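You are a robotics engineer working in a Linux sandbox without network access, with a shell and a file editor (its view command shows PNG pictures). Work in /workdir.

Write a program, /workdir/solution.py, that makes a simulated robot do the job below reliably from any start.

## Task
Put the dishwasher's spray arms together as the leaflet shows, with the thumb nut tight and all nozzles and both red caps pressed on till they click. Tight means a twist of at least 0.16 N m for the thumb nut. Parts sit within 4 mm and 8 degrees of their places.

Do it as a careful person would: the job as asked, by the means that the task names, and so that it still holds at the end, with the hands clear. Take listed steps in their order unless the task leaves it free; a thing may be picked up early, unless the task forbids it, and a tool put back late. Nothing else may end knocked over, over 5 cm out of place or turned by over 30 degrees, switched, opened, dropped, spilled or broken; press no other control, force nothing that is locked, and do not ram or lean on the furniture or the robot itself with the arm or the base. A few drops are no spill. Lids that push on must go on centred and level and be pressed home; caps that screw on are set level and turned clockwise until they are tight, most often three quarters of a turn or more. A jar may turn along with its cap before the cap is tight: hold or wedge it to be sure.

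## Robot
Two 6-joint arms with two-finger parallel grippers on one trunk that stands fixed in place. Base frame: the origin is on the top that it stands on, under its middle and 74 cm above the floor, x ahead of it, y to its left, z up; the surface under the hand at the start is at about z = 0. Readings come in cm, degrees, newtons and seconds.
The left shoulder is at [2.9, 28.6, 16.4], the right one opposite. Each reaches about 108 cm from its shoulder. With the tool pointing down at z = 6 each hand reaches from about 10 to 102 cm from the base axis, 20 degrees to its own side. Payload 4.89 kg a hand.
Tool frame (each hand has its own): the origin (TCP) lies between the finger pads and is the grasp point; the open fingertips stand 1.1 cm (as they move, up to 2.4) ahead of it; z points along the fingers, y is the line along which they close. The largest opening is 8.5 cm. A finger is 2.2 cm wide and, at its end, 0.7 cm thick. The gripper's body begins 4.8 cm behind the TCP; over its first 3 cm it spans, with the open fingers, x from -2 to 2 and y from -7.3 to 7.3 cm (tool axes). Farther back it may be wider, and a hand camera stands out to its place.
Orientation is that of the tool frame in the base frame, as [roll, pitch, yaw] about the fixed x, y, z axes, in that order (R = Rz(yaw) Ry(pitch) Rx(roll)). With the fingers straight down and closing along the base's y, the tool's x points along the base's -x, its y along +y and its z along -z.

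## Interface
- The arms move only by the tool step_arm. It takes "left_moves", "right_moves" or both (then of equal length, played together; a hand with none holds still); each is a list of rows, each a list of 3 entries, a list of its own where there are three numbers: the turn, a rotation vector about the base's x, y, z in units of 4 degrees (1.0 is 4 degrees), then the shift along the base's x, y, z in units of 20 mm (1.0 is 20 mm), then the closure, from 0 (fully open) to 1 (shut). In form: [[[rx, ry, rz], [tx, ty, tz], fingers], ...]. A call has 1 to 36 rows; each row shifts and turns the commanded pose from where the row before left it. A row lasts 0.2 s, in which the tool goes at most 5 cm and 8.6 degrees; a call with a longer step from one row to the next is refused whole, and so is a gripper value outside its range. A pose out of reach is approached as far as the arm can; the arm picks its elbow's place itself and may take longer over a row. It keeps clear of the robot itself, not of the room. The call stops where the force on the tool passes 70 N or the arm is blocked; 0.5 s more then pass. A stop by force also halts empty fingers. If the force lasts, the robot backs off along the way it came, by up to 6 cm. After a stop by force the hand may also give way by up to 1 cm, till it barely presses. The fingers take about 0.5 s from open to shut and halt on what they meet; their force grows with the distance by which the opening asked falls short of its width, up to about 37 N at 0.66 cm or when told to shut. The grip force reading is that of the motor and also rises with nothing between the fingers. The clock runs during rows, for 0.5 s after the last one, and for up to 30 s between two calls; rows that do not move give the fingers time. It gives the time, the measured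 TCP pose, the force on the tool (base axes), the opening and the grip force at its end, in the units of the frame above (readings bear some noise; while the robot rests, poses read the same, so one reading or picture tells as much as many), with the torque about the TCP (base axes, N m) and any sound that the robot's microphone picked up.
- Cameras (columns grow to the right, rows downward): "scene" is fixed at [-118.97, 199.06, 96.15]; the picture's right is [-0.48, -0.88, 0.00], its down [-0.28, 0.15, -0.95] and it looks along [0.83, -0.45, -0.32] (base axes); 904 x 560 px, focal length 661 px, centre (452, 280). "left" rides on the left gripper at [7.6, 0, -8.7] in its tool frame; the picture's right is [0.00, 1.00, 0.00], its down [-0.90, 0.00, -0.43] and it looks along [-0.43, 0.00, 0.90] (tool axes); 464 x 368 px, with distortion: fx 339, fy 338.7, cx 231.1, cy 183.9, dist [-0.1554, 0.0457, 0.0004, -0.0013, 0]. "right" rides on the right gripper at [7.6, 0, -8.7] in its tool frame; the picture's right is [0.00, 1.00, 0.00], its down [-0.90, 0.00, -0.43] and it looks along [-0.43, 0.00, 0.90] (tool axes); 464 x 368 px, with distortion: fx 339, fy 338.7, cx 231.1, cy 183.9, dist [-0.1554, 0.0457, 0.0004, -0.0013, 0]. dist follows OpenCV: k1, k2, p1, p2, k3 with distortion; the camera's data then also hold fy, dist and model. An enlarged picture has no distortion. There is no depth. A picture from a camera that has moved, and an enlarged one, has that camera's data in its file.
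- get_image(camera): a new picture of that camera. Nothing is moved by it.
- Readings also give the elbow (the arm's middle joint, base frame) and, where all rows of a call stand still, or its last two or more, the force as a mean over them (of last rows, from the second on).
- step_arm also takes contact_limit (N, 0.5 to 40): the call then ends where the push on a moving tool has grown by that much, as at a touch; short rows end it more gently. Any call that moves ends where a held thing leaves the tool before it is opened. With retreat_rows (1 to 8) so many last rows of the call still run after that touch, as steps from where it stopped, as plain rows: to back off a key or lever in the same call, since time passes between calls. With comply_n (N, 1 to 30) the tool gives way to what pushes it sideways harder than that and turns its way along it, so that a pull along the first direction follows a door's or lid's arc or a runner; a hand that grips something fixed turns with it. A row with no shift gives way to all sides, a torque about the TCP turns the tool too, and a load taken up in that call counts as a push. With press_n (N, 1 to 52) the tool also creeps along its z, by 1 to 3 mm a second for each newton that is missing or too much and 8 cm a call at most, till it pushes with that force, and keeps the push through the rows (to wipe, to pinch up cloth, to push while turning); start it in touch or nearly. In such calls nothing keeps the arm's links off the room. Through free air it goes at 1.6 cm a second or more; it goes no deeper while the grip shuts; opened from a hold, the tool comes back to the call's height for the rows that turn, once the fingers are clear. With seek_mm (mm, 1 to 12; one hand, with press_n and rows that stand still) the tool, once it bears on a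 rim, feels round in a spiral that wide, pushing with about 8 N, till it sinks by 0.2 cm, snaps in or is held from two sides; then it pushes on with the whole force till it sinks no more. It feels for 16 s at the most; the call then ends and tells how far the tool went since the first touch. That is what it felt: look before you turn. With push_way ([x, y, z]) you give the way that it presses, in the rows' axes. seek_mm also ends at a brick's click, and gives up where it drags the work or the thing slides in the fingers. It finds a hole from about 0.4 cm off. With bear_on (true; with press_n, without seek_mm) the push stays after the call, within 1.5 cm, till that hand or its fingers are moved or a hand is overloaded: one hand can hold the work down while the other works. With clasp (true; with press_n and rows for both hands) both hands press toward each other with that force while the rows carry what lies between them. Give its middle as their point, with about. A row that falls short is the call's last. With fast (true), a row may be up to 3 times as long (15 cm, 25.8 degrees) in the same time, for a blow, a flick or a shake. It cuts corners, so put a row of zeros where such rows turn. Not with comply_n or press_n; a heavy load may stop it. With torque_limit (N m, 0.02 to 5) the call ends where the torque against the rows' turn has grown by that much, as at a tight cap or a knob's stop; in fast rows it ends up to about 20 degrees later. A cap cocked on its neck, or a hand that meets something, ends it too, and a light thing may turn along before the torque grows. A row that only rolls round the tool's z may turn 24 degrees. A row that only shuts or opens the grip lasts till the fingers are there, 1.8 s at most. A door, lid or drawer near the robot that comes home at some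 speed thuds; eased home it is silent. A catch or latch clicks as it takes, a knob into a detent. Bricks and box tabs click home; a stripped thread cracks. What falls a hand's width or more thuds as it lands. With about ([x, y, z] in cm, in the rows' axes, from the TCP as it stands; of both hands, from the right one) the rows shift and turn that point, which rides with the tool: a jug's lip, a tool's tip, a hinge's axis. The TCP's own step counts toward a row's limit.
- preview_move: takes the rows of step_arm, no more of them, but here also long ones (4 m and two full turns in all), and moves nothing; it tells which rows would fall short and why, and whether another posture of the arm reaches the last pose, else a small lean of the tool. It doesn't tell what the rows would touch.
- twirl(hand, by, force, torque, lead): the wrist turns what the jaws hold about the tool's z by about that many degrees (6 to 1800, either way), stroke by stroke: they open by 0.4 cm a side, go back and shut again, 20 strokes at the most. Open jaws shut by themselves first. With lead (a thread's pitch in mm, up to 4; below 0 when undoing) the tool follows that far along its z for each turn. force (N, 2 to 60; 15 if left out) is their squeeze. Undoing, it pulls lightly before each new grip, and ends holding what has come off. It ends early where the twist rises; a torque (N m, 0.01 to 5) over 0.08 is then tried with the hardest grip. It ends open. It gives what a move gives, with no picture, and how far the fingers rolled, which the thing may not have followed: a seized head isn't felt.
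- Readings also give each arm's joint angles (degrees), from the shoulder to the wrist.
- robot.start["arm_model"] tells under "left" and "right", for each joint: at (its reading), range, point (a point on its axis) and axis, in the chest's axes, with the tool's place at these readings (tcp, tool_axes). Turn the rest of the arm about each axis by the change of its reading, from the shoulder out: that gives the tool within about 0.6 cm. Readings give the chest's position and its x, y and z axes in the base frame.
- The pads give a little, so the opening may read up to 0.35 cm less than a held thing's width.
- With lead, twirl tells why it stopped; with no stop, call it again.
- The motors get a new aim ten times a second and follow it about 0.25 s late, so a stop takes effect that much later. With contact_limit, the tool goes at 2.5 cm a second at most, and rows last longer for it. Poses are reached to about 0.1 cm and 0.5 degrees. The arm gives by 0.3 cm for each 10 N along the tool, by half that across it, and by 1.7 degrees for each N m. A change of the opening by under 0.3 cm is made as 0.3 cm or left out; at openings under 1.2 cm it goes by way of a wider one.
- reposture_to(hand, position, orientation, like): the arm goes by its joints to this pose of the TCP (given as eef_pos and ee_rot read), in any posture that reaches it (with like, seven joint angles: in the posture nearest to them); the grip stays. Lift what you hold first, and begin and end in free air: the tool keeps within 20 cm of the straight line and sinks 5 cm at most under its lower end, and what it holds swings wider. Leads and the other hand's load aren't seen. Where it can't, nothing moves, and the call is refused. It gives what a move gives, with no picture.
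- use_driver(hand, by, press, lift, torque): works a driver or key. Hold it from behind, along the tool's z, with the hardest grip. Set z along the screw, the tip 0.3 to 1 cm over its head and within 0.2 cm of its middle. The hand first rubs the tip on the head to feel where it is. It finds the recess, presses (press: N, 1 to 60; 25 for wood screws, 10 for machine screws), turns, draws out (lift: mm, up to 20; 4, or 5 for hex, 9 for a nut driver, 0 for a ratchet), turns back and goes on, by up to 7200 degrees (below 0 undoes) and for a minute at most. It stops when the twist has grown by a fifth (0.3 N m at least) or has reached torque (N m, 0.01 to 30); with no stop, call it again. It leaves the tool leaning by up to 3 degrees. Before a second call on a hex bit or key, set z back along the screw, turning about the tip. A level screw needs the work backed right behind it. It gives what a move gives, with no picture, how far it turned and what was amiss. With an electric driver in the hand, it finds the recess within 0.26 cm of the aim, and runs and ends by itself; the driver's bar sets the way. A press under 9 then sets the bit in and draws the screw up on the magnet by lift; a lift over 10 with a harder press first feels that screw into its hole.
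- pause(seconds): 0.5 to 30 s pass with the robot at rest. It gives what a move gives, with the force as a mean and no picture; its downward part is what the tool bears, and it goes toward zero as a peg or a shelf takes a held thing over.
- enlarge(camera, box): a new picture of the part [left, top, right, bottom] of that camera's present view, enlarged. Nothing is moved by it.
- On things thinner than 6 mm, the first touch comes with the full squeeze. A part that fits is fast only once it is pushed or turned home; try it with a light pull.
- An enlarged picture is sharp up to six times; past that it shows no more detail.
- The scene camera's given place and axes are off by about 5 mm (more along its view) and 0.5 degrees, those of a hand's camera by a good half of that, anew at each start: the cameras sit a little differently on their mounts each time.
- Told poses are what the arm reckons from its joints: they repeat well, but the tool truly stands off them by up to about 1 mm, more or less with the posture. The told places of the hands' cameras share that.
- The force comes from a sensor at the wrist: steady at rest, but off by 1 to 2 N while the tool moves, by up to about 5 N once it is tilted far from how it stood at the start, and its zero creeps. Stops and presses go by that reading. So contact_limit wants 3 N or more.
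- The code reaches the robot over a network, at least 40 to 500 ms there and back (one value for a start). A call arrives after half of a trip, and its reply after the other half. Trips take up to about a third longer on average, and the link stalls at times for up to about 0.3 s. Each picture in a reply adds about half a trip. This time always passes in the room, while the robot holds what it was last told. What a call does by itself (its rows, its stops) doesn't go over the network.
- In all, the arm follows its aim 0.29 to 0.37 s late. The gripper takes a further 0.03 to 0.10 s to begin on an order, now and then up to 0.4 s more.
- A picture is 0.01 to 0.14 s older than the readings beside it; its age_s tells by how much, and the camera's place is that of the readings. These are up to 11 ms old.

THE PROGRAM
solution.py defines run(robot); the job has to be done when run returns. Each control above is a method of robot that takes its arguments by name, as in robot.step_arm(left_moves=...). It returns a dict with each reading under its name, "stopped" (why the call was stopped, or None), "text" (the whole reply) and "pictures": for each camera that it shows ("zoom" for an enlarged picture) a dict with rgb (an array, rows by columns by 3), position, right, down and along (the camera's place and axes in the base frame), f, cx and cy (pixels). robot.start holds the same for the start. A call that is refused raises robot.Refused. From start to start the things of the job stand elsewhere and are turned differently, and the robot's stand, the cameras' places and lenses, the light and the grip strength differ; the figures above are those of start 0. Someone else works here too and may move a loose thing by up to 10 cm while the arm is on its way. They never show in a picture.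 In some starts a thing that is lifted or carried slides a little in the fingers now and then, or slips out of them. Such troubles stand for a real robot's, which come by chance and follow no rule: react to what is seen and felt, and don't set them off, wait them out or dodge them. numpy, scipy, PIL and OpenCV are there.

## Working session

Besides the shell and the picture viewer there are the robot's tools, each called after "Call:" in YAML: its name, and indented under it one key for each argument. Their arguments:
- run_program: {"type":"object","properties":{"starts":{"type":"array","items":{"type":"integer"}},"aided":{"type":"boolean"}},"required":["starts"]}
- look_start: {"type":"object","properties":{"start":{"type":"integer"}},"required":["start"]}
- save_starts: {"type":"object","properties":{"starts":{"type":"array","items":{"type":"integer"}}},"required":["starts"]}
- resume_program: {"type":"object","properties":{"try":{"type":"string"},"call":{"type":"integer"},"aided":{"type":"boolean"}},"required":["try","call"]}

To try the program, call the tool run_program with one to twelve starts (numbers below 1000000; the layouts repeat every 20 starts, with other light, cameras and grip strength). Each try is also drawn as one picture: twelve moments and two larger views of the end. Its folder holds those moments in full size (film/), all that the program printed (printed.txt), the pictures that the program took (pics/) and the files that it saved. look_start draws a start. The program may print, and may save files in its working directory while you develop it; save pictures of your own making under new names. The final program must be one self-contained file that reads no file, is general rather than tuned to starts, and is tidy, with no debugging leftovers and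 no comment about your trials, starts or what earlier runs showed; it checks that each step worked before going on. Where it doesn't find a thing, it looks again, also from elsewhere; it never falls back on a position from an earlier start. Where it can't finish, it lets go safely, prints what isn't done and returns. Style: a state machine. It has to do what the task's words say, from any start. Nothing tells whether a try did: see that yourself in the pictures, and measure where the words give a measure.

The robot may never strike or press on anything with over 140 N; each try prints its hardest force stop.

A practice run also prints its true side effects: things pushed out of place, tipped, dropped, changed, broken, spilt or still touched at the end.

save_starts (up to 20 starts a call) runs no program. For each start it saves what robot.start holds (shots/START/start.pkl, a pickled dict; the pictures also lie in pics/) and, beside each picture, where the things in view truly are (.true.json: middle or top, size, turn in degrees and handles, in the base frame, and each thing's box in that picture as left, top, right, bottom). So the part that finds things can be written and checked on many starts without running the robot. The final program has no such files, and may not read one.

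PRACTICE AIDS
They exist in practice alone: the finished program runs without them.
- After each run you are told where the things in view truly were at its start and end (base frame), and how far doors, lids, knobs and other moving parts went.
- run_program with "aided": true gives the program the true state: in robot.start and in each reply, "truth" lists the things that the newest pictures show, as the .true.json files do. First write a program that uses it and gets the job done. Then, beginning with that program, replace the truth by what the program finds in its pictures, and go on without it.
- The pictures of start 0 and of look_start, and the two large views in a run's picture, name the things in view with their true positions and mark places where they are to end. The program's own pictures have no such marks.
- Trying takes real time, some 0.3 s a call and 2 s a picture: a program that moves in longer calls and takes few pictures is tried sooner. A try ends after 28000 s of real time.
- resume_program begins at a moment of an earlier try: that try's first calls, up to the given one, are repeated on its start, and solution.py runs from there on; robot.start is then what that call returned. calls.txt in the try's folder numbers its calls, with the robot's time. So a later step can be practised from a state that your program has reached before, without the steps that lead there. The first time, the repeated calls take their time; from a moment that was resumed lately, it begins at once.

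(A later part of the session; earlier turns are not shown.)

```bash
cd /workdir && cat src/2_vision.py
```

```text
# --------------------------------------------------------------------------------- vision

SIGHT_STEPS = np.r_[np.arange(0.07, 1.2, 0.09), 1.25 * 1.13 ** np.arange(22)]


def grain_field(image, sigma):
    """Gradients, their noise level, and each pixel's edge direction as (cos 2a, sin 2a)."""
    smooth = cv2.GaussianBlur(image, (0, 0), sigma)
    gx = cv2.Sobel(smooth, cv2.CV_32F, 1, 0, scale=1 / 8)
    gy = cv2.Sobel(smooth, cv2.CV_32F, 0, 1, scale=1 / 8)
    xx, yy, xy = (gx * gx).sum(2), (gy * gy).sum(2), (gx * gy).sum(2)
    noise = float(np.clip(2.2 * np.sqrt(np.percentile(xx + yy, 35)), 0.9, 4.0))
    total = xx + yy + noise ** 2
    return gx, gy, noise, np.dstack([(xx - yy) / total, 2 * xy / total])


def lookup(image, pixels):
    """The image's values at pixels given as an array of rows by columns by 2."""
    pixels = np.ascontiguousarray(pixels, np.float32)
    return cv2.remap(image, pixels, None, cv2.INTER_LINEAR, borderMode=cv2.BORDER_REPLICATE)


class Camera:
    """A picture's camera: as told, and moved on its mount by a shift and a turn."""

    def __init__(self, data, mount=np.zeros(6)):
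        axes = np.column_stack([data["right"], data["down"], data["along"]])
        self.told = Pose(data["position"], Rotation.from_matrix(axes).as_matrix())
        self.size = np.array(data["rgb"].shape[1::-1])
        self.focal = np.array([data["f"], data.get("fy", data["f"])], float)
        self.centre = np.array([data["cx"], data["cy"]], float)
        self.dist = np.array(data.get("dist", np.zeros(5)), float)
        self.remount(mount)

    def remount(self, mount):
        self.pose = self.told @ Pose(mount[:3], from_rotvec(mount[3:]))

    def project(self, points):
        local = self.pose.undo(points)
        depth = np.maximum(local[..., 2], 0.5)
        x, y = np.clip(local[..., 0] / depth, -1.2, 1.2), np.clip(local[..., 1] / depth, -1.2, 1.2)
        k1, k2, p1, p2, k3 = self.dist
        r2 = x * x + y * y
        scale = 1 + r2 * (k1 + r2 * (k2 + r2 * k3))
        bent = np.stack([x * scale + 2 * p1 * x * y + p2 * (r2 + 2 * x * x),
                         y * scale + 2 * p2 * x * y + p1 * (r2 + 2 * y * y)], axis=-1)
        return bent * self.focal + self.centre

    def on_plane(self, pixel, z):
        """The point at height z that a pixel shows."""
        flat = ((np.asarray(pixel, float) - self.centre) / self.focal).reshape(1, 1, 2)
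        ray = self.pose.R @ np.r_[cv2.undistortPoints(flat, np.eye(3), self.dist).ravel(), 1]
        return self.pose.p + ray * (z - self.pose.p[2]) / min(ray[2], -1e-3)

    def scale(self, point):
        """Pixels to the cm at a point."""
        return self.focal[0] / max(self.pose.undo(point)[2], 1.0)


class View(Camera):
    """A picture made ready for fitting, with the things that hide parts of it."""

    def __init__(self, data, mount=np.zeros(6), hiding=()):
        super().__init__(data, mount)
        self.rgb = np.asarray(data["rgb"], np.float32)
        self.hiding = list(hiding)
        self.gx, self.gy, self.noise, self.grain = grain_field(self.rgb, 1.0)

    def within(self, pixels, border=3):
        return np.all((pixels > border) & (pixels < self.size - 1 - border), axis=-1)

    def sees(self, points, bodies):
        """Which points are in the picture and hidden by none of the bodies."""
        seen = self.within(self.project(points))
        for body in list(bodies) + self.hiding:
            for solid in body.kind.solids:
                frame = body.pose @ solid.pose
                start = frame.undo(points)
                toward = unit(frame.undo(self.pose.p) - start)
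                near = seen & (np.linalg.norm(np.cross(solid.middle - start, toward), axis=1) < solid.reach)
                path = start[near, None] + toward[near, None] * SIGHT_STEPS[:, None]
                seen[near] = ~solid.holds(path, 0.012).any(axis=1)
        return seen

    def edges(self, body, others=(), spacing_px=3.5):
        """Points on the body's visible edges and the edges' directions, in its own frame."""
        spacing = max(spacing_px / self.scale(body.middle), 0.05)
        points, tangents = [], []
        for solid in body.kind.solids:
            for at, along in solid.edges((body.pose @ solid.pose).undo(self.pose.p), spacing):
                points.append(solid.pose.apply(at))
                tangents.append(along @ solid.pose.R.T)
        points, tangents = np.vstack(points), np.vstack(tangents)
        placed = body.pose.apply(points)
        seen = self.sees(placed, [body, *others])
        seen &= np.abs(np.sum(unit(placed - self.pose.p) * (tangents @ body.pose.R.T), axis=1)) < 0.97
        return points[seen], tangents[seen]

    def drawn(self, pose, points, tangents):
        """Pixels and edge normals of a body's edge points."""
        pixels = self.project(pose.apply(points))
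        along = unit(self.project(pose.apply(points + 0.01 * tangents)) - pixels)
        return pixels, np.stack([-along[..., 1], along[..., 0]], axis=-1)

    def agreement(self, pixels, normals):
        """How well the picture's edges run as the normals say; pixels is tries by points by 2."""
        grain = lookup(self.grain, pixels)
        nx, ny = normals[..., 0], normals[..., 1]
        return (grain[..., 0] * (nx * nx - ny * ny) + grain[..., 1] * 2 * nx * ny) * self.within(pixels)

    def nearest_edges(self, pixels, normals, reach):
        """For each pixel, the offset along its normal to the likeliest edge, and its strength."""
        offsets = np.arange(-reach - 1, reach + 2.0)
        at = pixels[:, None] + normals[:, None] * offsets[:, None]
        gx, gy = lookup(self.gx, at), lookup(self.gy, at)
        nx, ny = normals[:, 0, None, None], normals[:, 1, None, None]
        across = np.linalg.norm(gx * nx + gy * ny, axis=2)
        along = np.linalg.norm(gy * nx - gx * ny, axis=2)
        before, middle, after = across[:, :-2], across[:, 1:-1], across[:, 2:]
        strength = middle ** 2 / (middle ** 2 + 4 * along[:, 1:-1] ** 2 + self.noise ** 2)
        strength *= (middle >= before) & (middle > after)
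        exact = offsets[1:-1] + (after - before) / (2 * np.maximum(2 * middle - before - after, 1e-6))
        nearness = np.exp(-(offsets[1:-1] / (0.9 * reach)) ** 2)
        rows, best = np.arange(len(pixels)), np.argmax(strength * middle ** 0.3 * nearness, axis=1)
        return np.clip(exact[rows, best], -reach, reach), strength[rows, best]


def slide(body, views, reach, others=(), axes=np.eye(3)[:2]):
    """Shift the body along two axes, by up to reach (one or one each), to where it agrees best."""
    reach = np.broadcast_to(reach, 2)
    step = max(1.2 / max(view.scale(body.middle) for view in views), np.sqrt(reach.prod()) / 28)
    ticks = [np.arange(-count, count + 1) * step for count in np.ceil(reach / step)]
    shifts = np.stack(np.meshgrid(*ticks), axis=-1).reshape(-1, 2) @ axes
    score = -1e-3 * np.linalg.norm(shifts, axis=1)
    for view in views:
        points, tangents = view.edges(body, others)
        if len(points) < 8:
            continue
        every = max(1, len(points) // 300)
        points, tangents = points[::every], tangents[::every]
        normals = view.drawn(body.pose, points, tangents)[1]
        score += view.agreement(view.project(body.pose.apply(points) + shifts[:, None]), normals).sum(axis=1)
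    return Body(body.kind, body.pose.shifted(shifts[np.argmax(score)]))


def swivel(body, views, yaws, others=()):
    """Turn the body about the upright through its middle to where its edges agree best."""
    poses = [body.pose.turned(turn("z", yaw), body.middle) for yaw in yaws]
    score = np.zeros(len(poses))
    for first in range(0, len(poses), 15):
        group = poses[first:first + 15]
        for view in views:
            points, tangents = view.edges(Body(body.kind, group[len(group) // 2]), others, spacing_px=6)
            if len(points):
                pixels, normals = map(np.array, zip(*[view.drawn(pose, points, tangents) for pose in group]))
                score[first:first + 15] += view.agreement(pixels, normals).sum(axis=1) / np.sqrt(len(points))
    return Body(body.kind, poses[np.argmax(score)])


def refine(body, views, doubt, others=(), axes=np.eye(3), reaches=(5, 4, 3, 2, 2), pivot=None):
    """Fit the body's pose to the pictures' edges.

    doubt gives how far it may be off: three shifts along the axes and three turns about them
    (through the pivot, its middle if none is given); zero keeps that freedom fixed.
    """
    doubt = np.array(doubt, float)
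    free = np.flatnonzero(doubt)
    pivot = body.middle if pivot is None else pivot

    def posed(change):
        return body.pose.turned(from_rotvec(axes @ change[3:]), pivot).shifted(axes @ change[:3])

    change, match = np.zeros(6), 0.0
    for count, reach in enumerate(reaches):
        pose = posed(change)
        if count % 2 == 0:
            edges = [view.edges(Body(body.kind, pose), others) for view in views]
        slopes, misses, strengths = [], [], []
        for view, (points, tangents) in zip(views, edges):
            if len(points) == 0:
                continue
            pixels, normals = view.drawn(pose, points, tangents)
            miss, strength = view.nearest_edges(pixels, normals, reach)
            moved = [view.project(posed(change + 0.01 * np.eye(6)[k]).apply(points)) for k in free]
            slopes.append(np.stack([np.sum((m - pixels) * normals, axis=1) / 0.01 for m in moved], axis=1))
            misses.append(miss)
            strengths.append(strength)
        if sum(map(len, misses)) < 12:
            return Body(body.kind, body.pose, 0.0)
        slope, miss, strength = np.vstack(slopes), np.concatenate(misses), np.concatenate(strengths)
        step = np.zeros(len(free))
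        for _ in range(4):
            weight = 0.25 * strength ** 2 / (1 + ((miss - slope @ step) / (0.4 * reach)) ** 2)
            step = np.linalg.solve(slope.T @ (slope * weight[:, None]) + np.diag(doubt[free] ** -2),
                                   slope.T @ (weight * miss) - change[free] / doubt[free] ** 2)
        change[free] += step
        match = float(np.mean((np.abs(miss - slope @ step) < 1.3) & (strength > 0.45)))
    return Body(body.kind, posed(change), match)


def locate(body, views, reach, others=(), z=0.0):
    """Find a body that lies within reach of where it is thought to be."""
    return refine(slide(body, views, reach, others), views, (1, 1, z, 0, 0, 10 * body.kind.long), others)


def recognise(body, views, others):
    """Find in two views a part that may lie on its side, upside down or on top of something."""
    fits = []
    for tilt in body.kind.rests:
        for way in range(0, 360, 45) if tilt % 180 else [0]:
            guess = Body(body.kind, body.pose.turned(from_rotvec(tilt * heading(way)), body.middle))
            guess = slide(guess, views[:1], 2.5, others)
            ray = unit(guess.middle - views[0].pose.p)
            guess = slide(guess, views[1:], (6, 0.1), others, np.array([ray, unit(np.cross(ray, heading(90)))]))
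            fits.append(refine(guess, views, (1, 1, 1, 8, 8, 8), others, reaches=(9, 7, 5, 4, 3, 2, 2)))
    best = max(fits, key=lambda fit: fit.match)
    return best if best.pose.tilt > 3 else refine(Body(best.kind, level(best.pose)), views, (1, 1, 1, 0, 0, 8), others)


def circle_spots(view, circles, floor, count):
    """The likeliest middles of level circles (r, z) that stand on the floor."""
    cell = max(1.1 / view.scale(view.on_plane(view.size / 2, floor)), 0.06)
    middle = view.on_plane(view.size / 2, floor)
    ticks = np.arange(-230, 231) * cell
    grid = np.stack(np.meshgrid(middle[0] + ticks, middle[1] + ticks), axis=-1)
    score = np.zeros(grid.shape[:2], np.float32)
    for r, z in circles:
        pixels = view.project(np.dstack([grid, np.full(score.shape, floor + z)]))
        seen = view.within(pixels)
        grain = grain_field(lookup(view.rgb, pixels), 1.0)[3] * seen[..., None]
        half = int(r / cell) + 2
        x, y = np.meshgrid(*[np.arange(-half, half + 1.0)] * 2)
        radius = np.maximum(np.hypot(x, y), 1e-6)
        band = np.maximum(1 - np.abs(radius - r / cell) / 1.2, 0)
        for layer, way in enumerate((x * x - y * y, 2 * x * y)):
            score += cv2.filter2D(grain[..., layer].astype(np.float32), -1, band * way / radius ** 2 / band.sum(),
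                                  borderType=cv2.BORDER_CONSTANT)
    peaks = np.argwhere((score == cv2.dilate(score, np.ones((13, 13)))) & (score > 0.12 * len(circles)))
    peaks = sorted(peaks, key=lambda at: -score[tuple(at)])[:count]
    return [np.r_[grid[tuple(at)], floor] for at in peaks]


def colour_mask(view, kind):
    """Where the picture has the part's colour, once its cast is taken out."""
    rgb = cv2.GaussianBlur(view.rgb, (0, 0), 0.8)
    flat = rgb[::4, ::4].reshape(-1, 3)
    pale = flat[(np.ptp(flat, axis=1) < 0.42 * flat.max(axis=1)) & (flat.max(axis=1) > 70) & (flat.max(axis=1) < 245)]
    cast = np.median(pale / pale.mean(axis=1, keepdims=True), axis=0) if len(pale) > 50 else np.ones(3)
    hue, purity, value = cv2.split(cv2.cvtColor((rgb / cast / 255).astype(np.float32), cv2.COLOR_RGB2HSV))
    return (np.abs(wrap(hue - kind.hue[0])) < kind.hue[1]) & (purity > 0.45) & (value > 0.13)


def colour_spots(view, kind, floor):
    """The middles of patches that have the part's colour and about its size."""
    mask = cv2.morphologyEx(colour_mask(view, kind).astype(np.uint8), cv2.MORPH_CLOSE, np.ones((3, 3)))
    _, _, stats, middles = cv2.connectedComponentsWithStats(mask)
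    spots = []
    for (_, _, wide, high, area), pixel in zip(stats[1:], middles[1:]):
        spot = view.on_plane(pixel, floor + kind.height / 2)
        size = kind.radius * view.scale(spot)
        if 0.3 < area / (np.pi * size ** 2) < 3.6 and max(wide, high) < 6 * size:
            spots.append(spot)
    return spots


def distinct(bodies):
    """The bodies by their match, less those that lie where a better one of their kind does."""
    kept = []
    for body in sorted(bodies, key=lambda body: -body.match):
        if all(other.kind is not body.kind or span(other.middle, body.middle) > body.kind.radius for other in kept):
            kept.append(body)
    return kept


def guesses(view, kind, floor):
    """What may be parts of a kind in a picture from above, the likeliest first."""
    spots = colour_spots(view, kind, floor) if kind.hue else circle_spots(view, kind.circles, floor, kind.spots)
    bodies = [Body(kind, Pose([spot[0], spot[1], floor])) for spot in spots]
    if kind.long:
        bodies = [swivel(body, [view], np.arange(0, 180, 2)) for body in bodies]
        bodies = [slide(body, [view], (13, 1), axes=body.pose.R.T[:2]) for body in bodies]
        bodies = [swivel(body, [view], np.arange(-7, 8)) for body in bodies]
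    return distinct(locate(body, [view], 0.5) for body in bodies)


def sight(view, kind, floor):
    """The parts of a kind that a picture shows upright on a floor."""
    return [body for body in guesses(view, kind, floor) if body.match > kind.match]


def calibrate(views, bodies):
    """How the camera truly sits on its mount, from several views of parts that lie still."""
    mount, mount_doubt = np.zeros(6), np.array([0.3, 0.3, 0.3, 0.4, 0.4, 0.4])
    marks = [np.array([UP * body.kind.height / 2] + [(half @ stub).p for stub in body.kind.stubs[-1:] for half in HALVES])
             for body in bodies]
    places = [body.pose.apply(mark) for body, mark in zip(bodies, marks)]
    starts = np.cumsum([0] + [len(mark) for mark in marks])
    points = np.vstack(places)
    for reach in (1.0, 0.3):
        sightings = []
        for view in views:
            numbers, pixels = [], []
            for body, mark, first in zip(bodies, marks, starts):
                found = locate(body, [view], reach)
                for number, pixel in enumerate(view.project(found.pose.apply(mark)), first):
                    if found.match > body.kind.match and view.within(pixel, 10):
                        numbers.append(number)
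                        pixels.append(pixel)
            sightings.append((view, numbers, np.reshape(pixels, (-1, 2))))

        def misses(guess):
            moved = points + np.c_[guess[6:].reshape(-1, 2), np.zeros(len(points))]
            found = [0.3 * guess[:6] / mount_doubt, 0.1 * guess[6:]]
            for view, numbers, pixels in sightings:
                view.remount(guess[:6])
                found.append((view.project(moved[numbers]) - pixels).ravel())
            return np.concatenate(found)

        mount = least_squares(misses, np.r_[mount, np.zeros(2 * len(points))], loss="cauchy", f_scale=0.7).x[:6]
        for view in views:
            view.remount(mount)
        bodies = [locate(body, views, 0.8) for body in bodies]
    return mount, bodies
```

```bash
cd /workdir && cat src/1_shapes.py; cat dev/drop.py dev/build.sh dev/ed.py dev/vt.py dev/offl.py dev/show.py
```

```text
"""Put the dishwasher's spray arms together as the leaflet shows.

The leaflet's order is: filter screen, bearing ring, wash arm and rinse arm onto the spindle,
then the thumb nut, two red caps and six nozzles. Parts are found by fitting their edges in the
hand cameras' pictures. Lengths are in cm, angles in degrees and forces in N, in the base frame.
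"""
import copy
import itertools
import re
from dataclasses import dataclass
from enum import Enum, auto

import cv2
import numpy as np
from scipy.optimize import least_squares
from scipy.spatial.transform import Rotation

UP = np.array([0.0, 0.0, 1.0])


# ---------------------------------------------------------------------------------- poses

def turn(axis, degrees):
    return Rotation.from_euler(axis, degrees, degrees=True).as_matrix()


def from_rotvec(degrees):
    return Rotation.from_rotvec(degrees, degrees=True).as_matrix()


def to_rotvec(matrix):
    return Rotation.from_matrix(matrix).as_rotvec(degrees=True)


def heading(degrees):
    return turn("z", degrees)[:, 0]


def bearing(vector):
    return float(np.degrees(np.arctan2(vector[1], vector[0])))


def wrap(degrees, period=360.0):
    return (degrees + period / 2) % period - period / 2


def unit(vectors):
    return vectors / np.maximum(np.linalg.norm(vectors, axis=-1, keepdims=True), 1e-9)


def span(a, b):
    """Level distance between two points."""
    return float(np.hypot(a[0] - b[0], a[1] - b[1]))


class Pose:
    """A place p and a turn R; poses compose with @."""

    def __init__(self, p=(0, 0, 0), R=None):
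        self.p = np.array(p, float)
        self.R = np.eye(3) if R is None else np.array(R, float)

    def __matmul__(self, other):
        return Pose(self.apply(other.p), self.R @ other.R)

    def inverse(self):
        return Pose(-self.R.T @ self.p, self.R.T)

    def apply(self, points):
        return np.asarray(points, float) @ self.R.T + self.p

    def undo(self, points):
        return (np.asarray(points, float) - self.p) @ self.R

    def shifted(self, by):
        return Pose(self.p + by, self.R)

    def at_height(self, z):
        return Pose([self.p[0], self.p[1], z], self.R)

    def turned(self, R, about):
        return Pose(about + R @ (self.p - about), R @ self.R)

    @property
    def yaw(self):
        return bearing(self.R[:, 0])

    @property
    def tilt(self):
        return float(np.degrees(np.arccos(np.clip(self.R[2, 2], -1, 1))))


def level(pose):
    """The same place and yaw, upright."""
    return Pose(pose.p, turn("z", pose.yaw))


# --------------------------------------------------------------------------------- solids

def line_edge(a, b, spacing):
    count = max(1, int(round(np.linalg.norm(b - a) / spacing)))
    points = a + np.outer((np.arange(count) + 0.5) / count, b - a)
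    return points, np.tile(unit(b - a), (count, 1))


def circle_edge(r, z, spacing):
    count = max(10, int(2 * np.pi * r / spacing))
    angle = np.arange(count) * 2 * np.pi / count
    cos, sin = np.cos(angle), np.sin(angle)
    return np.c_[r * cos, r * sin, np.full(count, z)], np.c_[-sin, cos, np.zeros(count)]


class Turned:
    """A solid of revolution about its z: its outline and its bore as (r, z), bottom to top."""

    def __init__(self, outline, bore=(), pose=None):
        self.outline = np.array(outline, float)
        self.bore = np.array(bore, float).reshape(-1, 2)
        self.pose = pose or Pose()
        self.middle = UP * self.outline[[0, -1], 1].mean()
        self.reach = np.linalg.norm(self.outline - [0, self.middle[2]], axis=1).max()

    def holds(self, points, margin):
        r, z = np.hypot(points[..., 0], points[..., 1]), points[..., 2]
        radii, heights = self.outline.T
        inside = (z > heights[0] + margin) & (z < heights[-1] - margin)
        inside &= r < np.minimum(np.interp(z + margin, heights, radii),
                                 np.interp(z - margin, heights, radii)) - margin
        if len(self.bore):
            inside &= r > np.interp(z, self.bore[:, 1], self.bore[:, 0]) + margin
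        return inside

    def edges(self, eye, spacing):
        found = [circle_edge(r, z, spacing) for r, z in np.vstack([self.outline, self.bore])]
        reach, toward = max(np.hypot(eye[0], eye[1]), 1e-6), np.arctan2(eye[1], eye[0])
        for (r0, z0), (r1, z1) in zip(self.outline, self.outline[1:]):
            if z1 - z0 < 0.3:
                continue
            cos = (r0 + (eye[2] - z0) * (r1 - r0) / (z1 - z0)) / reach
            if abs(cos) < 1:
                for angle in (toward - np.arccos(cos), toward + np.arccos(cos)):
                    out = np.array([np.cos(angle), np.sin(angle), 0])
                    found.append(line_edge(r0 * out + z0 * UP, r1 * out + z1 * UP, spacing))
        return found


class Prism:
    """A convex outline, counter-clockwise in its xy, drawn out from z0 to z1."""

    def __init__(self, outline, z0, z1, pose=None, sharp=True):
        self.outline = np.array(outline, float)
        self.z0, self.z1, self.sharp = z0, z1, sharp
        self.pose = pose or Pose()
        sides = np.roll(self.outline, -1, axis=0) - self.outline
        self.normals = unit(np.c_[sides[:, 1], -sides[:, 0]])
        self.limits = np.sum(self.normals * self.outline, axis=1)
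        self.middle = np.r_[self.outline.mean(axis=0), (z0 + z1) / 2]
        self.reach = np.hypot(np.linalg.norm(self.outline - self.middle[:2], axis=1).max(), (z1 - z0) / 2)

    def holds(self, points, margin):
        inside = (points[..., 2] > self.z0 + margin) & (points[..., 2] < self.z1 - margin)
        inside[inside] = np.all(points[inside][:, :2] @ self.normals.T < self.limits - margin, axis=1)
        return inside

    def edges(self, eye, spacing):
        found = []
        for a, b in zip(self.outline, np.roll(self.outline, -1, axis=0)):
            found += [line_edge(np.r_[a, z], np.r_[b, z], spacing) for z in (self.z0, self.z1)]
            if self.sharp:
                found.append(line_edge(np.r_[a, self.z0], np.r_[a, self.z1], spacing))
        return found


class Mark:
    """A circle that shows on a part but hides nothing."""

    def __init__(self, r, at):
        self.r, self.pose = r, Pose(at)
        self.middle, self.reach = np.zeros(3), 0.0

    def holds(self, points, margin):
        return np.zeros(points.shape[:-1], bool)

    def edges(self, eye, spacing):
        return [circle_edge(self.r, 0, spacing)]


def box(x0, x1, y0, y1, z0, z1):
    return Prism([(x0, y0), (x1, y0), (x1, y1), (x0, y1)], z0, z1)


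# ---------------------------------------------------------------------------------- parts

@dataclass(eq=False)
class Kind:
    """A kind of part. Its frame lies in the middle of its underside, x along an arm."""
    name: str
    solids: list
    radius: float
    height: float
    circles: tuple = ()       # (r, z) of the circles by which it is spotted from above
    hue: tuple = None         # or the colour by which it is spotted: middle and half width
    spots: int = 5            # how many of the likeliest circles are tried
    match: float = 0.3        # the share of its edges that has to be found
    long: bool = False
    width: float = 0.0        # between the fingers
    grip_z: float = 0.0       # the fingertips' height over its underside
    seat_z: float = 0.0       # its underside's height on the spindle
    leeway: float = 0.0       # how far above that it may be let go
    peek: tuple = (0, 0)      # how far it is held aside, along the tool's x and y, to show its place
    rests: tuple = (0,)       # the tilts near which it may come to rest after a fall
    fixed_z: bool = False     # it stands on the table itself
    stub: "Kind" = None       # an arm's kind of stub
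    stubs: tuple = ()         # and where they stand on one half of it
    hold_at: float = 0.0      # where an arm is held while its other half is pressed
    hold_z: float = 0.0
    hold_width: float = 0.0


HALVES = (Pose(), Pose(R=turn("z", 180)))


WASH_STUB = Kind(
    "stub", [Turned([(0.595, -0.08), (0.595, 0.76), (0.5, 0.86)]), Mark(0.38, [0, 0, 0.86])], 0.6, 0.86, match=0.4)
RINSE_STUB = Kind(
    "stub", [Turned([(0.645, -0.4), (0.645, 0), (0.36, 0.001), (0.36, 0.69), (0.255, 0.8)])], 0.65, 0.8, match=0.4)
WASH_STUBS = (Pose([12.22, 0, 1.8]),)
RINSE_STUBS = tuple(Pose([r, 0, 1.7]) for r in (5.0, 8.77, 12.54))


def solids_at(kind, pose):
    """A kind's solids, moved to a pose."""
    solids = [copy.copy(solid) for solid in kind.solids]
    for solid in solids:
        solid.pose = pose @ solid.pose
    return solids


def wash_arm_solids():
    solids = [Turned([(1.99, 0), (1.99, 1.8)], [(0.66, 0), (0.66, 1.7), (0.75, 1.8)])]
    blade = [(1.4, -1.365), (13.5, -1.185), (13.98, -0.7), (13.98, 0.7), (13.5, 1.185), (1.4, 1.365)]
    lug = [(1.68, 1.8), (2.6, 1.8), (2.6, 2.62), (1.92, 2.62), (1.68, 2.38)]
    for half in HALVES:
        solids += [Prism(blade, 0.08, 1.7, half, sharp=False), Prism(lug, -1.08, 1.08, half @ Pose(R=turn("x", 90)))]
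        solids += [solid for stub in WASH_STUBS for solid in solids_at(WASH_STUB, half @ stub)]
    return solids


def rinse_arm_solids():
    solids = [box(-1.58, 1.58, -1.58, 1.58, 0, 1.6), Mark(0.7, [0, 0, 1.6])]
    for half in HALVES:
        solids.append(Turned([(0.77, 1.58), (0.77, 14.0), (0.57, 14.2)], pose=half @ Pose([0, 0, 0.8], turn("y", 90))))
        solids += [solid for stub in RINSE_STUBS for solid in solids_at(RINSE_STUB, half @ stub)]
    return solids


FOOT = Kind(
    "spindle foot",
    [Turned([(5.98, 0), (5.98, 1.2)]), Turned([(1.6, 1.2), (1.6, 2.85), (1.45, 3.0)]),
     Turned([(0.59, 3.0), (0.59, 7.42), (0.42, 7.58)]), Turned([(0.4, 7.58), (0.4, 8.92), (0.27, 9.1)])],
    6.0, 9.1, circles=((6, 1.2), (1.55, 2.9)), fixed_z=True)
SCREEN = Kind(
    "filter screen",
    [Turned([(5.69, 0), (5.69, 1.4)], [(5.38, 0.12), (5.38, 1.4)]),
     Turned([(2.1, 0.25), (2.1, 1.33)], [(1.675, 0.25), (1.675, 1.2), (1.76, 1.33)])],
    5.7, 1.4, circles=((5.55, 1.4), (2.05, 1.2), (1.65, 1.2)), match=0.38,
    width=4.1, grip_z=0.42, seat_z=1.2, leeway=0.9, peek=(5, 5.5), rests=(0, 12))
RING = Kind(
    "bearing ring", [Turned([(1.5, 0), (1.5, 1.0)], [(0.655, 0), (0.655, 0.9), (0.755, 1.0)])],
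    1.5, 1.0, circles=((1.5, 1.0), (0.7, 1.0)), match=0.6,
    width=2.93, grip_z=0.18, seat_z=3.0, leeway=1.0, peek=(3, 0), rests=(0, 25))
WASH = Kind(
    "wash arm", wash_arm_solids(), 14.0, 2.65, circles=((0.65, 1.8), (1.95, 1.8)), match=0.42, long=True,
    width=3.9, grip_z=0.3, seat_z=4.0, leeway=1.0, peek=(3, 5), rests=(0, 8),
    stub=WASH_STUB, stubs=WASH_STUBS, hold_at=9.3, hold_z=0.3, hold_width=2.5)
RINSE = Kind(
    "rinse arm", rinse_arm_solids(), 14.2, 2.5, circles=((0.68, 1.6),), spots=10, match=0.25, long=True,
    width=3.2, grip_z=0.6, seat_z=5.8, leeway=0.55, peek=(3, 5), rests=(0, 8),
    stub=RINSE_STUB, stubs=RINSE_STUBS, hold_at=10.65, hold_z=-0.1, hold_width=1.54)
NUT = Kind(
    "thumb nut",
    [Turned([(1.5, 0.5), (1.5, 1.5)], [(0.43, 0.5), (0.43, 1.41), (0.51, 1.5)]), Turned([(0.85, 0), (0.85, 0.5)])],
    1.5, 1.5, hue=(42, 14), match=0.5,
    width=2.9, grip_z=0.5, seat_z=7.5, leeway=1.1, peek=(3, 0), rests=(0, 35, 90, 180))
CAP = Kind(
    "red cap", [Turned([(1.05, 0), (1.05, 1.3), (0.9, 1.45)]), Mark(0.66, [0, 0, 0])],
    1.05, 1.45, hue=(3, 14), match=0.5, width=2.1, grip_z=0.2, peek=(3, 0), rests=(0, 90, 180))
NOZZLE = Kind(
    "nozzle",
    [Turned([(0.75, 0), (0.75, 1.3), (0.4, 1.7)]), Mark(0.12, [0, 0, 1.7]), Mark(0.44, [0, 0, 0])],
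    0.75, 1.7, hue=(218, 25), match=0.35, width=1.5, grip_z=0.2, peek=(3, 0), rests=(0, 90, 180))


@dataclass(eq=False)
class Body:
    """A part at a pose, with the share of its edges that its last fit found."""
    kind: Kind
    pose: Pose
    match: float = 0.0

    @property
    def middle(self):
        return self.pose.apply(UP * self.kind.height / 2)


def joined(parts):
    """One kind made of several, each at a pose; it is spotted as the foot or the screen on it is."""
    solids, circles = [], ()
    for kind, pose in parts:
        solids += solids_at(kind, pose)
        if kind in (FOOT, SCREEN):
            circles = tuple((r, z + pose.p[2]) for r, z in kind.circles)
    long = any(kind.long for kind, _ in parts)
    return Kind("assembly", solids, FOOT.radius, FOOT.height, circles, match=0.25, long=long, fixed_z=True)


def core(body):
    """Points along an arm, or the middle of a round part, and how far it reaches round them."""
    if not body.kind.long:
        return body.middle[None], body.kind.radius
    return body.pose.apply(np.outer(np.linspace(-13, 13, 27), [1, 0, 0])), 1.0


def overlap(body, other):
    """Whether two bodies would stand well within each other."""
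    (points, radius), (other_points, other_radius) = core(body), core(other)
    gaps = np.linalg.norm(points[:, None, :2] - other_points[None, :, :2], axis=2)
    return gaps.min() < 0.7 * (radius + other_radius)


def fingertip(gap):
    """How far the fingertips stand ahead of the TCP at an opening."""
    return 1.1 + np.sqrt(5.715 ** 2 - (gap / 2 - 0.55) ** 2) - np.sqrt(5.715 ** 2 - 3.7 ** 2)


def fingers(tool, gap):
    """The gripper, as a thing that hides others."""
    tip, y = fingertip(gap), gap / 2
    solids = []
    for half in HALVES:
        for block in (box(-1.2, 1.2, y - 0.1, y + 0.85, tip - 4, tip + 0.1),
                      box(-1.1, 1.1, y, y + 2.0, tip - 4, tip - 0.7),
                      box(-2.1, 2.1, y - 0.2, y + 6, tip - 9, tip - 3.2)):
            block.pose = half
            solids.append(block)
    return Body(Kind("fingers", solids, 0, 0), tool)


def has_room(tool, gap, bodies):
    """Whether the gripper can come down to a pose without meeting one of the bodies."""
    points = [(body.pose @ solid.pose).apply(at)
              for body in bodies if span(body.middle, tool.p) < 24
              for solid in body.kind.solids for at, _ in solid.edges(50 * UP, 0.4)]
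    if not points:
        return True
    points = np.vstack([np.vstack(points) - rise * UP for rise in (0, 1.5, 3, 5)])
    return not any(solid.holds((tool @ solid.pose).undo(points), -0.15).any()
                   for solid in fingers(tool, gap).kind.solids)
import random
_P = {'filter screen': (0.8, 2), 'bearing ring': (0.7, 2), 'wash arm': (0.6, 1), 'rinse arm': (0.6, 1), 'thumb nut': (0.6, 1), 'red cap': (0.5, 2), 'nozzle': (0.35, 3)}
_D = dict(rng=None, at=None, rows=0, held=False, count={})
_call = Rig.call
def _c(self, control, **a):
    if _D['rng'] is None: _D['rng'] = random.Random(str(self.robot.start['pictures']['left']['rgb'].sum()))
    rng = _D['rng']
    hand = next((h for h in self.hands if h.held), None)
    keys = [k for k in a if k.endswith('_moves')]
    if hand is None: _D['held'] = False
    elif control == 'step_arm' and keys == [hand.name + '_moves']:
        name = hand.held.kind.name
        if not _D['held']:
            _D['held'], _D['rows'] = True, 0
            tipped = (hand.tool @ hand.held.pose).tilt > 40
            _D['at'] = rng.randrange(1, 36) if not tipped and rng.random() < _P[name][0] and _D['count'].get(name, 0) < _P[name][1] else None
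        rows = a[keys[0]]
        if _D['at'] is not None and _D['rows'] + len(rows) > _D['at']:
            k = _D['at'] - _D['rows']; _D['at'] = None; _D['count'][name] = _D['count'].get(name, 0) + 1
            opening = float(np.clip(1 - (hand.held.kind.width + 0.5) / 8.5, 0, 1))
            a[keys[0]] = rows[:k] + [[r[0], r[1], opening] for r in (rows[k:] + [[[0, 0, 0], [0, 0, 0], 0]] * 3)[:3]]
            _log('   DROP', name, 'row', _D['rows'] + k)
            _call(self, control, **a)
            reply = _call(self, 'step_arm', **{keys[0]: [[[0, 0, 0], [0, 0, 0], 1.0]] * 2})
            reply['stopped'] = 'the held thing left the tool'
            return reply
        _D['rows'] += len(rows)
    return _call(self, control, **a)
Rig.call = _c
_finish = Job.finish
def _f(self):
    if self.step.pressed and not self.step.done and not self.hand.held:
        print('SKIPPED', self.step.kind.name); self.steps.remove(self.step)
        self.step = self.steps[0]
        return State.PLAN
    return _finish(self)
Job.finish = _f
#!/bin/bash
# build.sh [final | extra.py]
cd /workdir
cat src/*.py > solution.py
if [ "$1" != final ]; then cat dev/hook.py >> solution.py; [ -n "$1" ] && cat "$1" >> solution.py; fi
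python -m py_compile solution.py && wc -l solution.py
class F:
    def __init__(s,f): s.f='/workdir/'+f; s.s=open(s.f).read()
    def rep(s,a,b):
        assert s.s.count(a)==1,(a,s.s.count(a)); s.s=s.s.replace(a,b); open(s.f,'w').write(s.s)
    def between(s,a,b,new):
        assert s.s.count(a)==1,(a,s.s.count(a)); i=s.s.index(a); j=s.s.index(b,i+len(a)); s.s=s.s[:i]+new+s.s[j:]; open(s.f,'w').write(s.s)
S,V,M,J,H=[F(f) for f in ('src/1_shapes.py','src/2_vision.py','src/3_motion.py','src/4_job.py','dev/hook.py')]
import pickle, glob, sys, time, numpy as np, cv2
for _f in sorted(glob.glob('/workdir/src/*.py')): exec(open(_f).read())
np.set_printoptions(precision=2,suppress=True,linewidth=200)
NAMES={'spindle foot':FOOT,'filter screen':SCREEN,'bearing ring':RING,'wash arm':WASH,'rinse arm':RINSE,'thumb nut':NUT,'flushing cap':CAP,'rinse nozzle':NOZZLE}
KINDS={k.name:k for k in [*NAMES.values(),RINSE_STUB]}
def toolpose(r,h): return Pose(r[h+'_eef_pos'],Rotation.from_euler('xyz',r[h+'_ee_rot'],degrees=True).as_matrix())
def load(f,mount=np.zeros(6),h=None):
    d=pickle.load(open(f,'rb')); hid=[]
    if 'reading' in d:
        r=d['reading']
        h=min(('left','right'),key=lambda h:np.linalg.norm(np.array(r[h+'_eef_pos'])-d['position']))
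        hid=[fingers(toolpose(r,h),r[h+'_finger_gap'])]
    v=View(d,mount,hid); v.hand=h
    return v
def rv(run,n):
    d=pickle.load(open('%s/v%04d.pkl'%(run,n),'rb')); data=d['data']
    data['rgb']=cv2.imdecode(np.frombuffer(data['png'],np.uint8),1)[...,::-1]
    v=View(data,d['mount'],[fingers(Pose(*d['tool']),d['gap'])]); v.d=d; v.tool=Pose(*d['tool']); v.n=n
    return v
def deser(s):
    name,parts,p,R,m=s
    if name=='fingers': return Body(Kind('fingers',[],0,0),Pose(p,R))
    k=joined([(KINDS[a],Pose(q,Q)) for a,q,Q in parts]) if parts is not None else KINDS[name]
    return Body(k,Pose(p,R),m)
def fits(run): return pickle.load(open(run+'/fits.pkl','rb'))
def truth_bodies(T):
    out={}
    for L in (T.values() if isinstance(T,dict) else [T]):
        for t in (L['things'] if isinstance(L,dict) else L):
            if t['name'] in NAMES:
                k=NAMES[t['name']]
                out[(t['name'],*t['centre'][:2])]=Body(k,Pose([*t['centre'][:2],t['foot_top_z'][0]],turn('z',t['yaw']+(90 if k is RINSE else 0))))
    return list(out.values())
def overlay(v,bodies,sc=2,others=(),text=''):
    im=cv2.resize(v.rgb.astype(np.uint8),None,fx=sc,fy=sc,interpolation=cv2.INTER_CUBIC)
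    for b in bodies:
        p,t=v.edges(b,[o for o in list(bodies)+list(others) if o is not b])
        if not len(p): continue
        px,n=v.drawn(b.pose,p,t); m,s=v.nearest_edges(px,n,2)
        for q,mm,ss in zip(px,m,s):
            cv2.circle(im,(int((q[0]+.5)*sc),int((q[1]+.5)*sc)),1 if sc>1.2 else 0,(0,255,0) if abs(mm)<1.3 and ss>.45 else (255,0,0),-1)
    cv2.putText(im,text,(4,16),0,.5,(255,255,0),1)
    return im
def sheet(ims,cols,f='/tmp/m.png'):
    h=max(i.shape[0] for i in ims); w=max(i.shape[1] for i in ims); rows=(len(ims)+cols-1)//cols
    M=np.zeros((h*rows,w*cols,3),np.uint8)
    for k,i in enumerate(ims): M[(k//cols)*h:(k//cols)*h+i.shape[0],(k%cols)*w:(k%cols)*w+i.shape[1]]=i
    cv2.imwrite(f,M[...,::-1])
exec(open('/workdir/dev/vt.py').read())
def loadjob(run,n):
    C={c.__name__:c for c in (Job,Rig,Hand,Step,Body,Pose,Camera)}
    class U(pickle.Unpickler):
        def persistent_load(s,i): return None if i=='R' else KINDS[i[1:]] if i[0]=='K' else C[i[1:]]
    return U(open('%s/job%04d.pkl'%(run,n),'rb')).load()
# show.py run cols scale n1 n2 ...   pictures with their recorded fits
exec(open('/workdir/dev/vt.py').read())
run=sys.argv[1]; ims=[]; F=fits(run)
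for n in map(int,sys.argv[4:]):
    v=rv(run,n); f=[x for x in F if x['views']==[n]]
    ims.append(overlay(v,[deser(x['after']) for x in f],float(sys.argv[3]),[deser(o) for x in f[:1] for o in x['others']] if len(f)==1 else (),'%d %s'%(n,v.d['state'])))
sheet(ims,int(sys.argv[2]))
```

```bash
cd /workdir && sed -n 312,336p src/4_job.py; cat dev/hook.py; python dev/show.py runs/019_start100 2 1.0 50 52 66 68
```

```text
        finally:
            rig.play({hand: [hand.aim.at_height(hand.tool.p[2] + 0.1)], holder: [held_at]}, 1.0)

    def let_arm_settle(self):
        """Grip the arm afresh, so that it lies level again if it has slid in the holder's fingers."""
        self.rig.grip(self.holder, self.step.arm.hold_width + 0.7)
        self.rig.grip(self.holder)

    # ---- states

    def survey(self):
        """Find the parts on both trays, and from more views of them how the cameras sit."""
        rig = self.rig
        rig.play({hand: [hand.aim.at_height(max(hand.aim.p[2], 36)),
                         hand.viewpoint([36, 37 * hand.side, 0], 47, lean=CAMERA_LEAN),
                         hand.viewpoint([36, 37 * hand.side, 0], 44, lean=CAMERA_LEAN)] for hand in rig.hands}, 4.0)
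        views = {hand: [rig.picture(hand)] for hand in rig.hands}
        seen = []
        for kind in (CAP, NOZZLE, NUT, RING, WASH, SCREEN, RINSE):
            found = [body for hand in rig.hands for body in sight(views[hand][0], kind, TRAY_FLOOR)
                     if rig.nearer(body.middle) is hand and span(body.middle, (36, 37 * hand.side)) < 24
                     and not any(overlap(body, other) for other in seen)]
            seen += distinct(found)[:sum(step.kind is kind for step in self.steps)]
        own = {hand: [body for body in seen if rig.nearer(body.middle) is hand] for hand in rig.hands}
        middles = {hand: np.mean([body.middle for body in own[hand]], axis=0) for hand in rig.hands if len(own[hand]) > 2}


# ================= DEV HOOK (not part of the final file)
import pickle, time, traceback
_LOG = open('log.txt', 'w'); _REC = []; _G = dict(n=0, truth=[], t=0.0, depth=0)
np.set_printoptions(precision=2, suppress=True, linewidth=200)
_N = {'red cap': 'flushing cap', 'nozzle': 'rinse nozzle', 'assembly': 'spindle foot'}
def _log(*a): print(*a, file=_LOG, flush=True)
class _Robot:
    def __init__(s, r): s.r = r; s.start = r.start; s.Refused = r.Refused
    def __getattr__(s, name):
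        def f(**kw):
            _G['n'] += 1
            try: o = getattr(s.r, name)(**kw)
            except s.r.Refused as e:
                _log('  #%d REFUSED' % _G['n'], name, e); raise
            if name == 'preview_move':
                if 'fall short' in o['text']: _log('  #%d preview' % _G['n'], o['text'][:150].replace('\n', ' '))
            elif name in ('get_image', 'enlarge'):
                t = o.get('truth')
                _G['truth'] = (t['things'] if isinstance(t, dict) else t) or []
                _G['pic'] = _G['n']
            else:
                _G['t'] = o['time_s']
                extra = [x[:110] for x in o['text'].split('\n') if not x.startswith(('time_s', 'left_', 'right_', 'chest', 'left joints', 'right joints', 'stops so far', 'truth', 'head pan'))]
                hs = [h for h in ('left', 'right') if h + '_moves' in kw or kw.get('hand') == h]
                _log('  #%d %.1f' % (_G['n'], o['time_s']), '' if name == 'step_arm' else name, *['%s %s %s F%s g%.2f' % (h[0], np.array(o[h + '_eef_pos']), np.round(Rotation.from_matrix(turn('xyz', o[h + '_ee_rot']) @ DOWN).as_euler('ZYX', degrees=True), 1), np.array(o[h + '_wrist_force']), o[h + '_finger_gap']) for h in hs],
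                     {k: v for k, v in kw.items() if not k.endswith('_moves')} or '', extra or '')
            return o
        return f
_view = Rig.view
def _v(self, hand, data):
    v = _view(self, hand, data); v.n = _G['n']
    d = {k: x for k, x in data.items() if k != 'rgb'}
    d['png'] = cv2.imencode('.png', data['rgb'][..., ::-1])[1].tobytes()
    pickle.dump(dict(data=d, mount=hand.mount, tool=(hand.tool.p, hand.tool.R), gap=hand.gap, hand=hand.name, truth=_G['truth'], state=_G.get('state')), open('v%04d.pkl' % v.n, 'wb'))
    return v
Rig.view = _v
def _ser(b): return (b.kind.name, getattr(b.kind, 'parts', None), b.pose.p, b.pose.R, b.match)
_joined = joined
def joined(parts):
    k = _joined(parts); k.parts = [(a.name, p.p, p.R) for a, p in parts]; return k
_refine = refine
def refine(body, views, doubt, others=(), **kw):
    b = _refine(body, views, doubt, others, **kw)
    if _G['depth'] == 0 and b.match > 0:
        ts = [t for t in _G['truth'] if t['name'] == _N.get(b.kind.name, b.kind.name)]
        s = ''
        if ts:
            t = min(ts, key=lambda t: np.linalg.norm(np.array(t['centre']) - b.middle))
            s = 'err %s tilt %s' % (b.middle - t['centre'], t['tilt'])
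        _log('    fit', [v.n for v in views], b.kind.name, b.pose.p, 'yaw %.1f tilt %.1f' % (b.pose.yaw, b.pose.tilt), 'moved', b.pose.p - body.pose.p, 'm %.2f' % b.match, s)
        _REC.append(dict(views=[v.n for v in views], state=_G.get('state'), before=_ser(body), after=_ser(b), doubt=doubt, others=[_ser(o) for o in others]))
        pickle.dump(_REC, open('fits.pkl', 'wb'))
    return b
def _quiet(f, show):
    def g(*a, **k):
        _G['depth'] += 1
        try: r = f(*a, **k)
        finally: _G['depth'] -= 1
        show(a, r); return r
    return g
sight = _quiet(sight, lambda a, r: r and _log('    sight', a[0].n, a[1].name, [(b.pose.p[:2].round(1).tolist(), round(b.match, 2)) for b in r[:7]]))
Job.strays = _quiet(Job.strays, lambda a, r: _log('    strays', a[1].n, a[2].name, [(b.middle.round(1).tolist(), round(b.match, 2)) for b in r[:5]], 'TRUE', [(t['centre'], t['tilt']) for t in _G['truth'] if t['name'] == _N.get(a[2].name, a[2].name) and all(span(t['centre'], b.middle) > 0.6 for b in a[0].loose) and not (t['centre'][2] > 6 and t['tilt'] < 5)]))
calibrate = _quiet(calibrate, lambda a, r: _log('    mount', r[0], [(b.kind.name[:4], b.pose.p[:2].round(2).tolist(), round(b.match, 2)) for b in r[1]]))
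for _s in State:
    if hasattr(Job, _s.name.lower()):
        def _w(f, name):
            def g(self):
                _G['state'] = name
                if name != 'PLAN': _log('==', name, self.step.kind.name, self.hand.name, 'call', _G['n'], 't', _G['t'], 'cpu %.0f' % time.process_time())
                if name in ('PLAN', 'TIGHTEN', 'CHECK', 'FIND_PART'): _save(self, name)
                if _STOP(self, name): return State.DONE
                return f(self)
            return g
        setattr(Job, _s.name.lower(), _w(getattr(Job, _s.name.lower()), _s.name))
def _held(f):
    def g(self, hand):
        b0 = hand.load[0]; _G['depth'] += 1
        try: f(self, hand)
        finally: _G['depth'] -= 1
        b = hand.load[0]; ts = [t for t in _G['truth'] if t['name'] == _N.get(b.kind.name, b.kind.name)]
        t = min(ts, key=lambda t: np.linalg.norm(np.array(t['centre']) - b.middle)) if ts else None
        _log('    held [%d]' % _G['pic'], b.kind.name, b.pose.p, 'tilt %.1f' % b.pose.tilt, 'moved', (b.middle - b0.middle) @ hand.tool.R, 'err %s tilt %s' % (b.middle - t['centre'], t['tilt']) if t else '')
        _REC.append(dict(views=[_G['pic']], state=_G.get('state'), before=_ser(b0), after=_ser(b), doubt=None, others=[]))
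    return g
Job.see_held = _held(Job.see_held)
def _placed(f):
    def g(self, hand, yaw):
        _G['depth'] += 1
        try: b = f(self, hand, yaw)
        finally: _G['depth'] -= 1
        ts = [t for t in _G['truth'] if t['name'] == _N.get(b.kind.name, b.kind.name)]
        t = min(ts, key=lambda t: np.linalg.norm(np.array(t['centre']) - b.middle)) if ts else None
        _log('    fit [%d] placed' % _G['pic'], b.kind.name, b.pose.p, 'yaw %.1f tilt %.1f' % (b.pose.yaw, b.pose.tilt), 'proud %.2f m %.2f' % (b.pose.p[2] - self.step.seat.p[2], b.match), 'err %s tilt %s' % (b.middle - t['centre'], t['tilt']) if t else '')
        _REC.append(dict(views=[_G['pic']], state=_G.get('state'), before=_ser(b), after=_ser(b), doubt=None, others=[_ser(self.assembly())]))
        pickle.dump(_REC, open('fits.pkl', 'wb'))
        return b
    return g
Job.see_placed = _placed(Job.see_placed)
_print = print
def print(*a, **k):
    if k: return _print(*a, **k)
    _log('!!', *a)
    if not str(a[0]).endswith(': done'): _print(*a)
def _STOP(job, name): return False
def _AFTER(job): pass
def _rec(f):
    def g(body, views, others):
        _G['depth'] += 1
        try: b = f(body, views, others)
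        finally: _G['depth'] -= 1
        ts = [t for t in _G['truth'] if t['name'] == _N.get(b.kind.name, b.kind.name)]
        t = min(ts, key=lambda t: np.linalg.norm(np.array(t['centre']) - b.middle)) if ts else None
        _log('    recognise', [v.n for v in views], b.kind.name, b.middle, 'yaw %.1f tilt %.1f m %.2f' % (b.pose.yaw, b.pose.tilt, b.match), 'err %s tilt %s' % (b.middle - t['centre'], t['tilt']) if t else '')
        _REC.append(dict(views=[v.n for v in views], state='RECOGNISE', before=_ser(body), after=_ser(b), doubt=None, others=[_ser(o) for o in others]))
        pickle.dump(_REC, open('fits.pkl', 'wb'))
        return b
    return g
recognise = _rec(recognise)
_KINDS = {k.name: k for k in (RINSE_STUB, FOOT, SCREEN, RING, WASH, RINSE, NUT, CAP, NOZZLE)}
_CLASSES = {c.__name__: c for c in (Job, Rig, Hand, Step, Body, Pose, Camera)}
def _save(job, name):
    class P(pickle.Pickler):
        def persistent_id(s, o):
            if isinstance(o, Kind): return 'K' + o.name
            if isinstance(o, _Robot): return 'R'
            if isinstance(o, type) and o.__name__ in _CLASSES: return 'C' + o.__name__
    with open('job%04d.pkl' % _G['n'], 'wb') as f: P(f, protocol=2).dump((job, name, _G['n']))
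_RESUME = None
def run(robot):
    try:
        if _RESUME:
            import io, base64
            r = _Robot(robot)
            class U(pickle.Unpickler):
                def persistent_load(s, i): return r if i == 'R' else _KINDS[i[1:]] if i[0] == 'K' else _CLASSES[i[1:]]
            job, name, _G['n'] = U(io.BytesIO(base64.b64decode(_RESUME))).load()
            Job.survey = lambda self: State[name]
            job.run()
        else:
            job = Job(_Robot(robot)); job.run()
        _AFTER(job)
    except Exception:
        _log(traceback.format_exc()); raise
```

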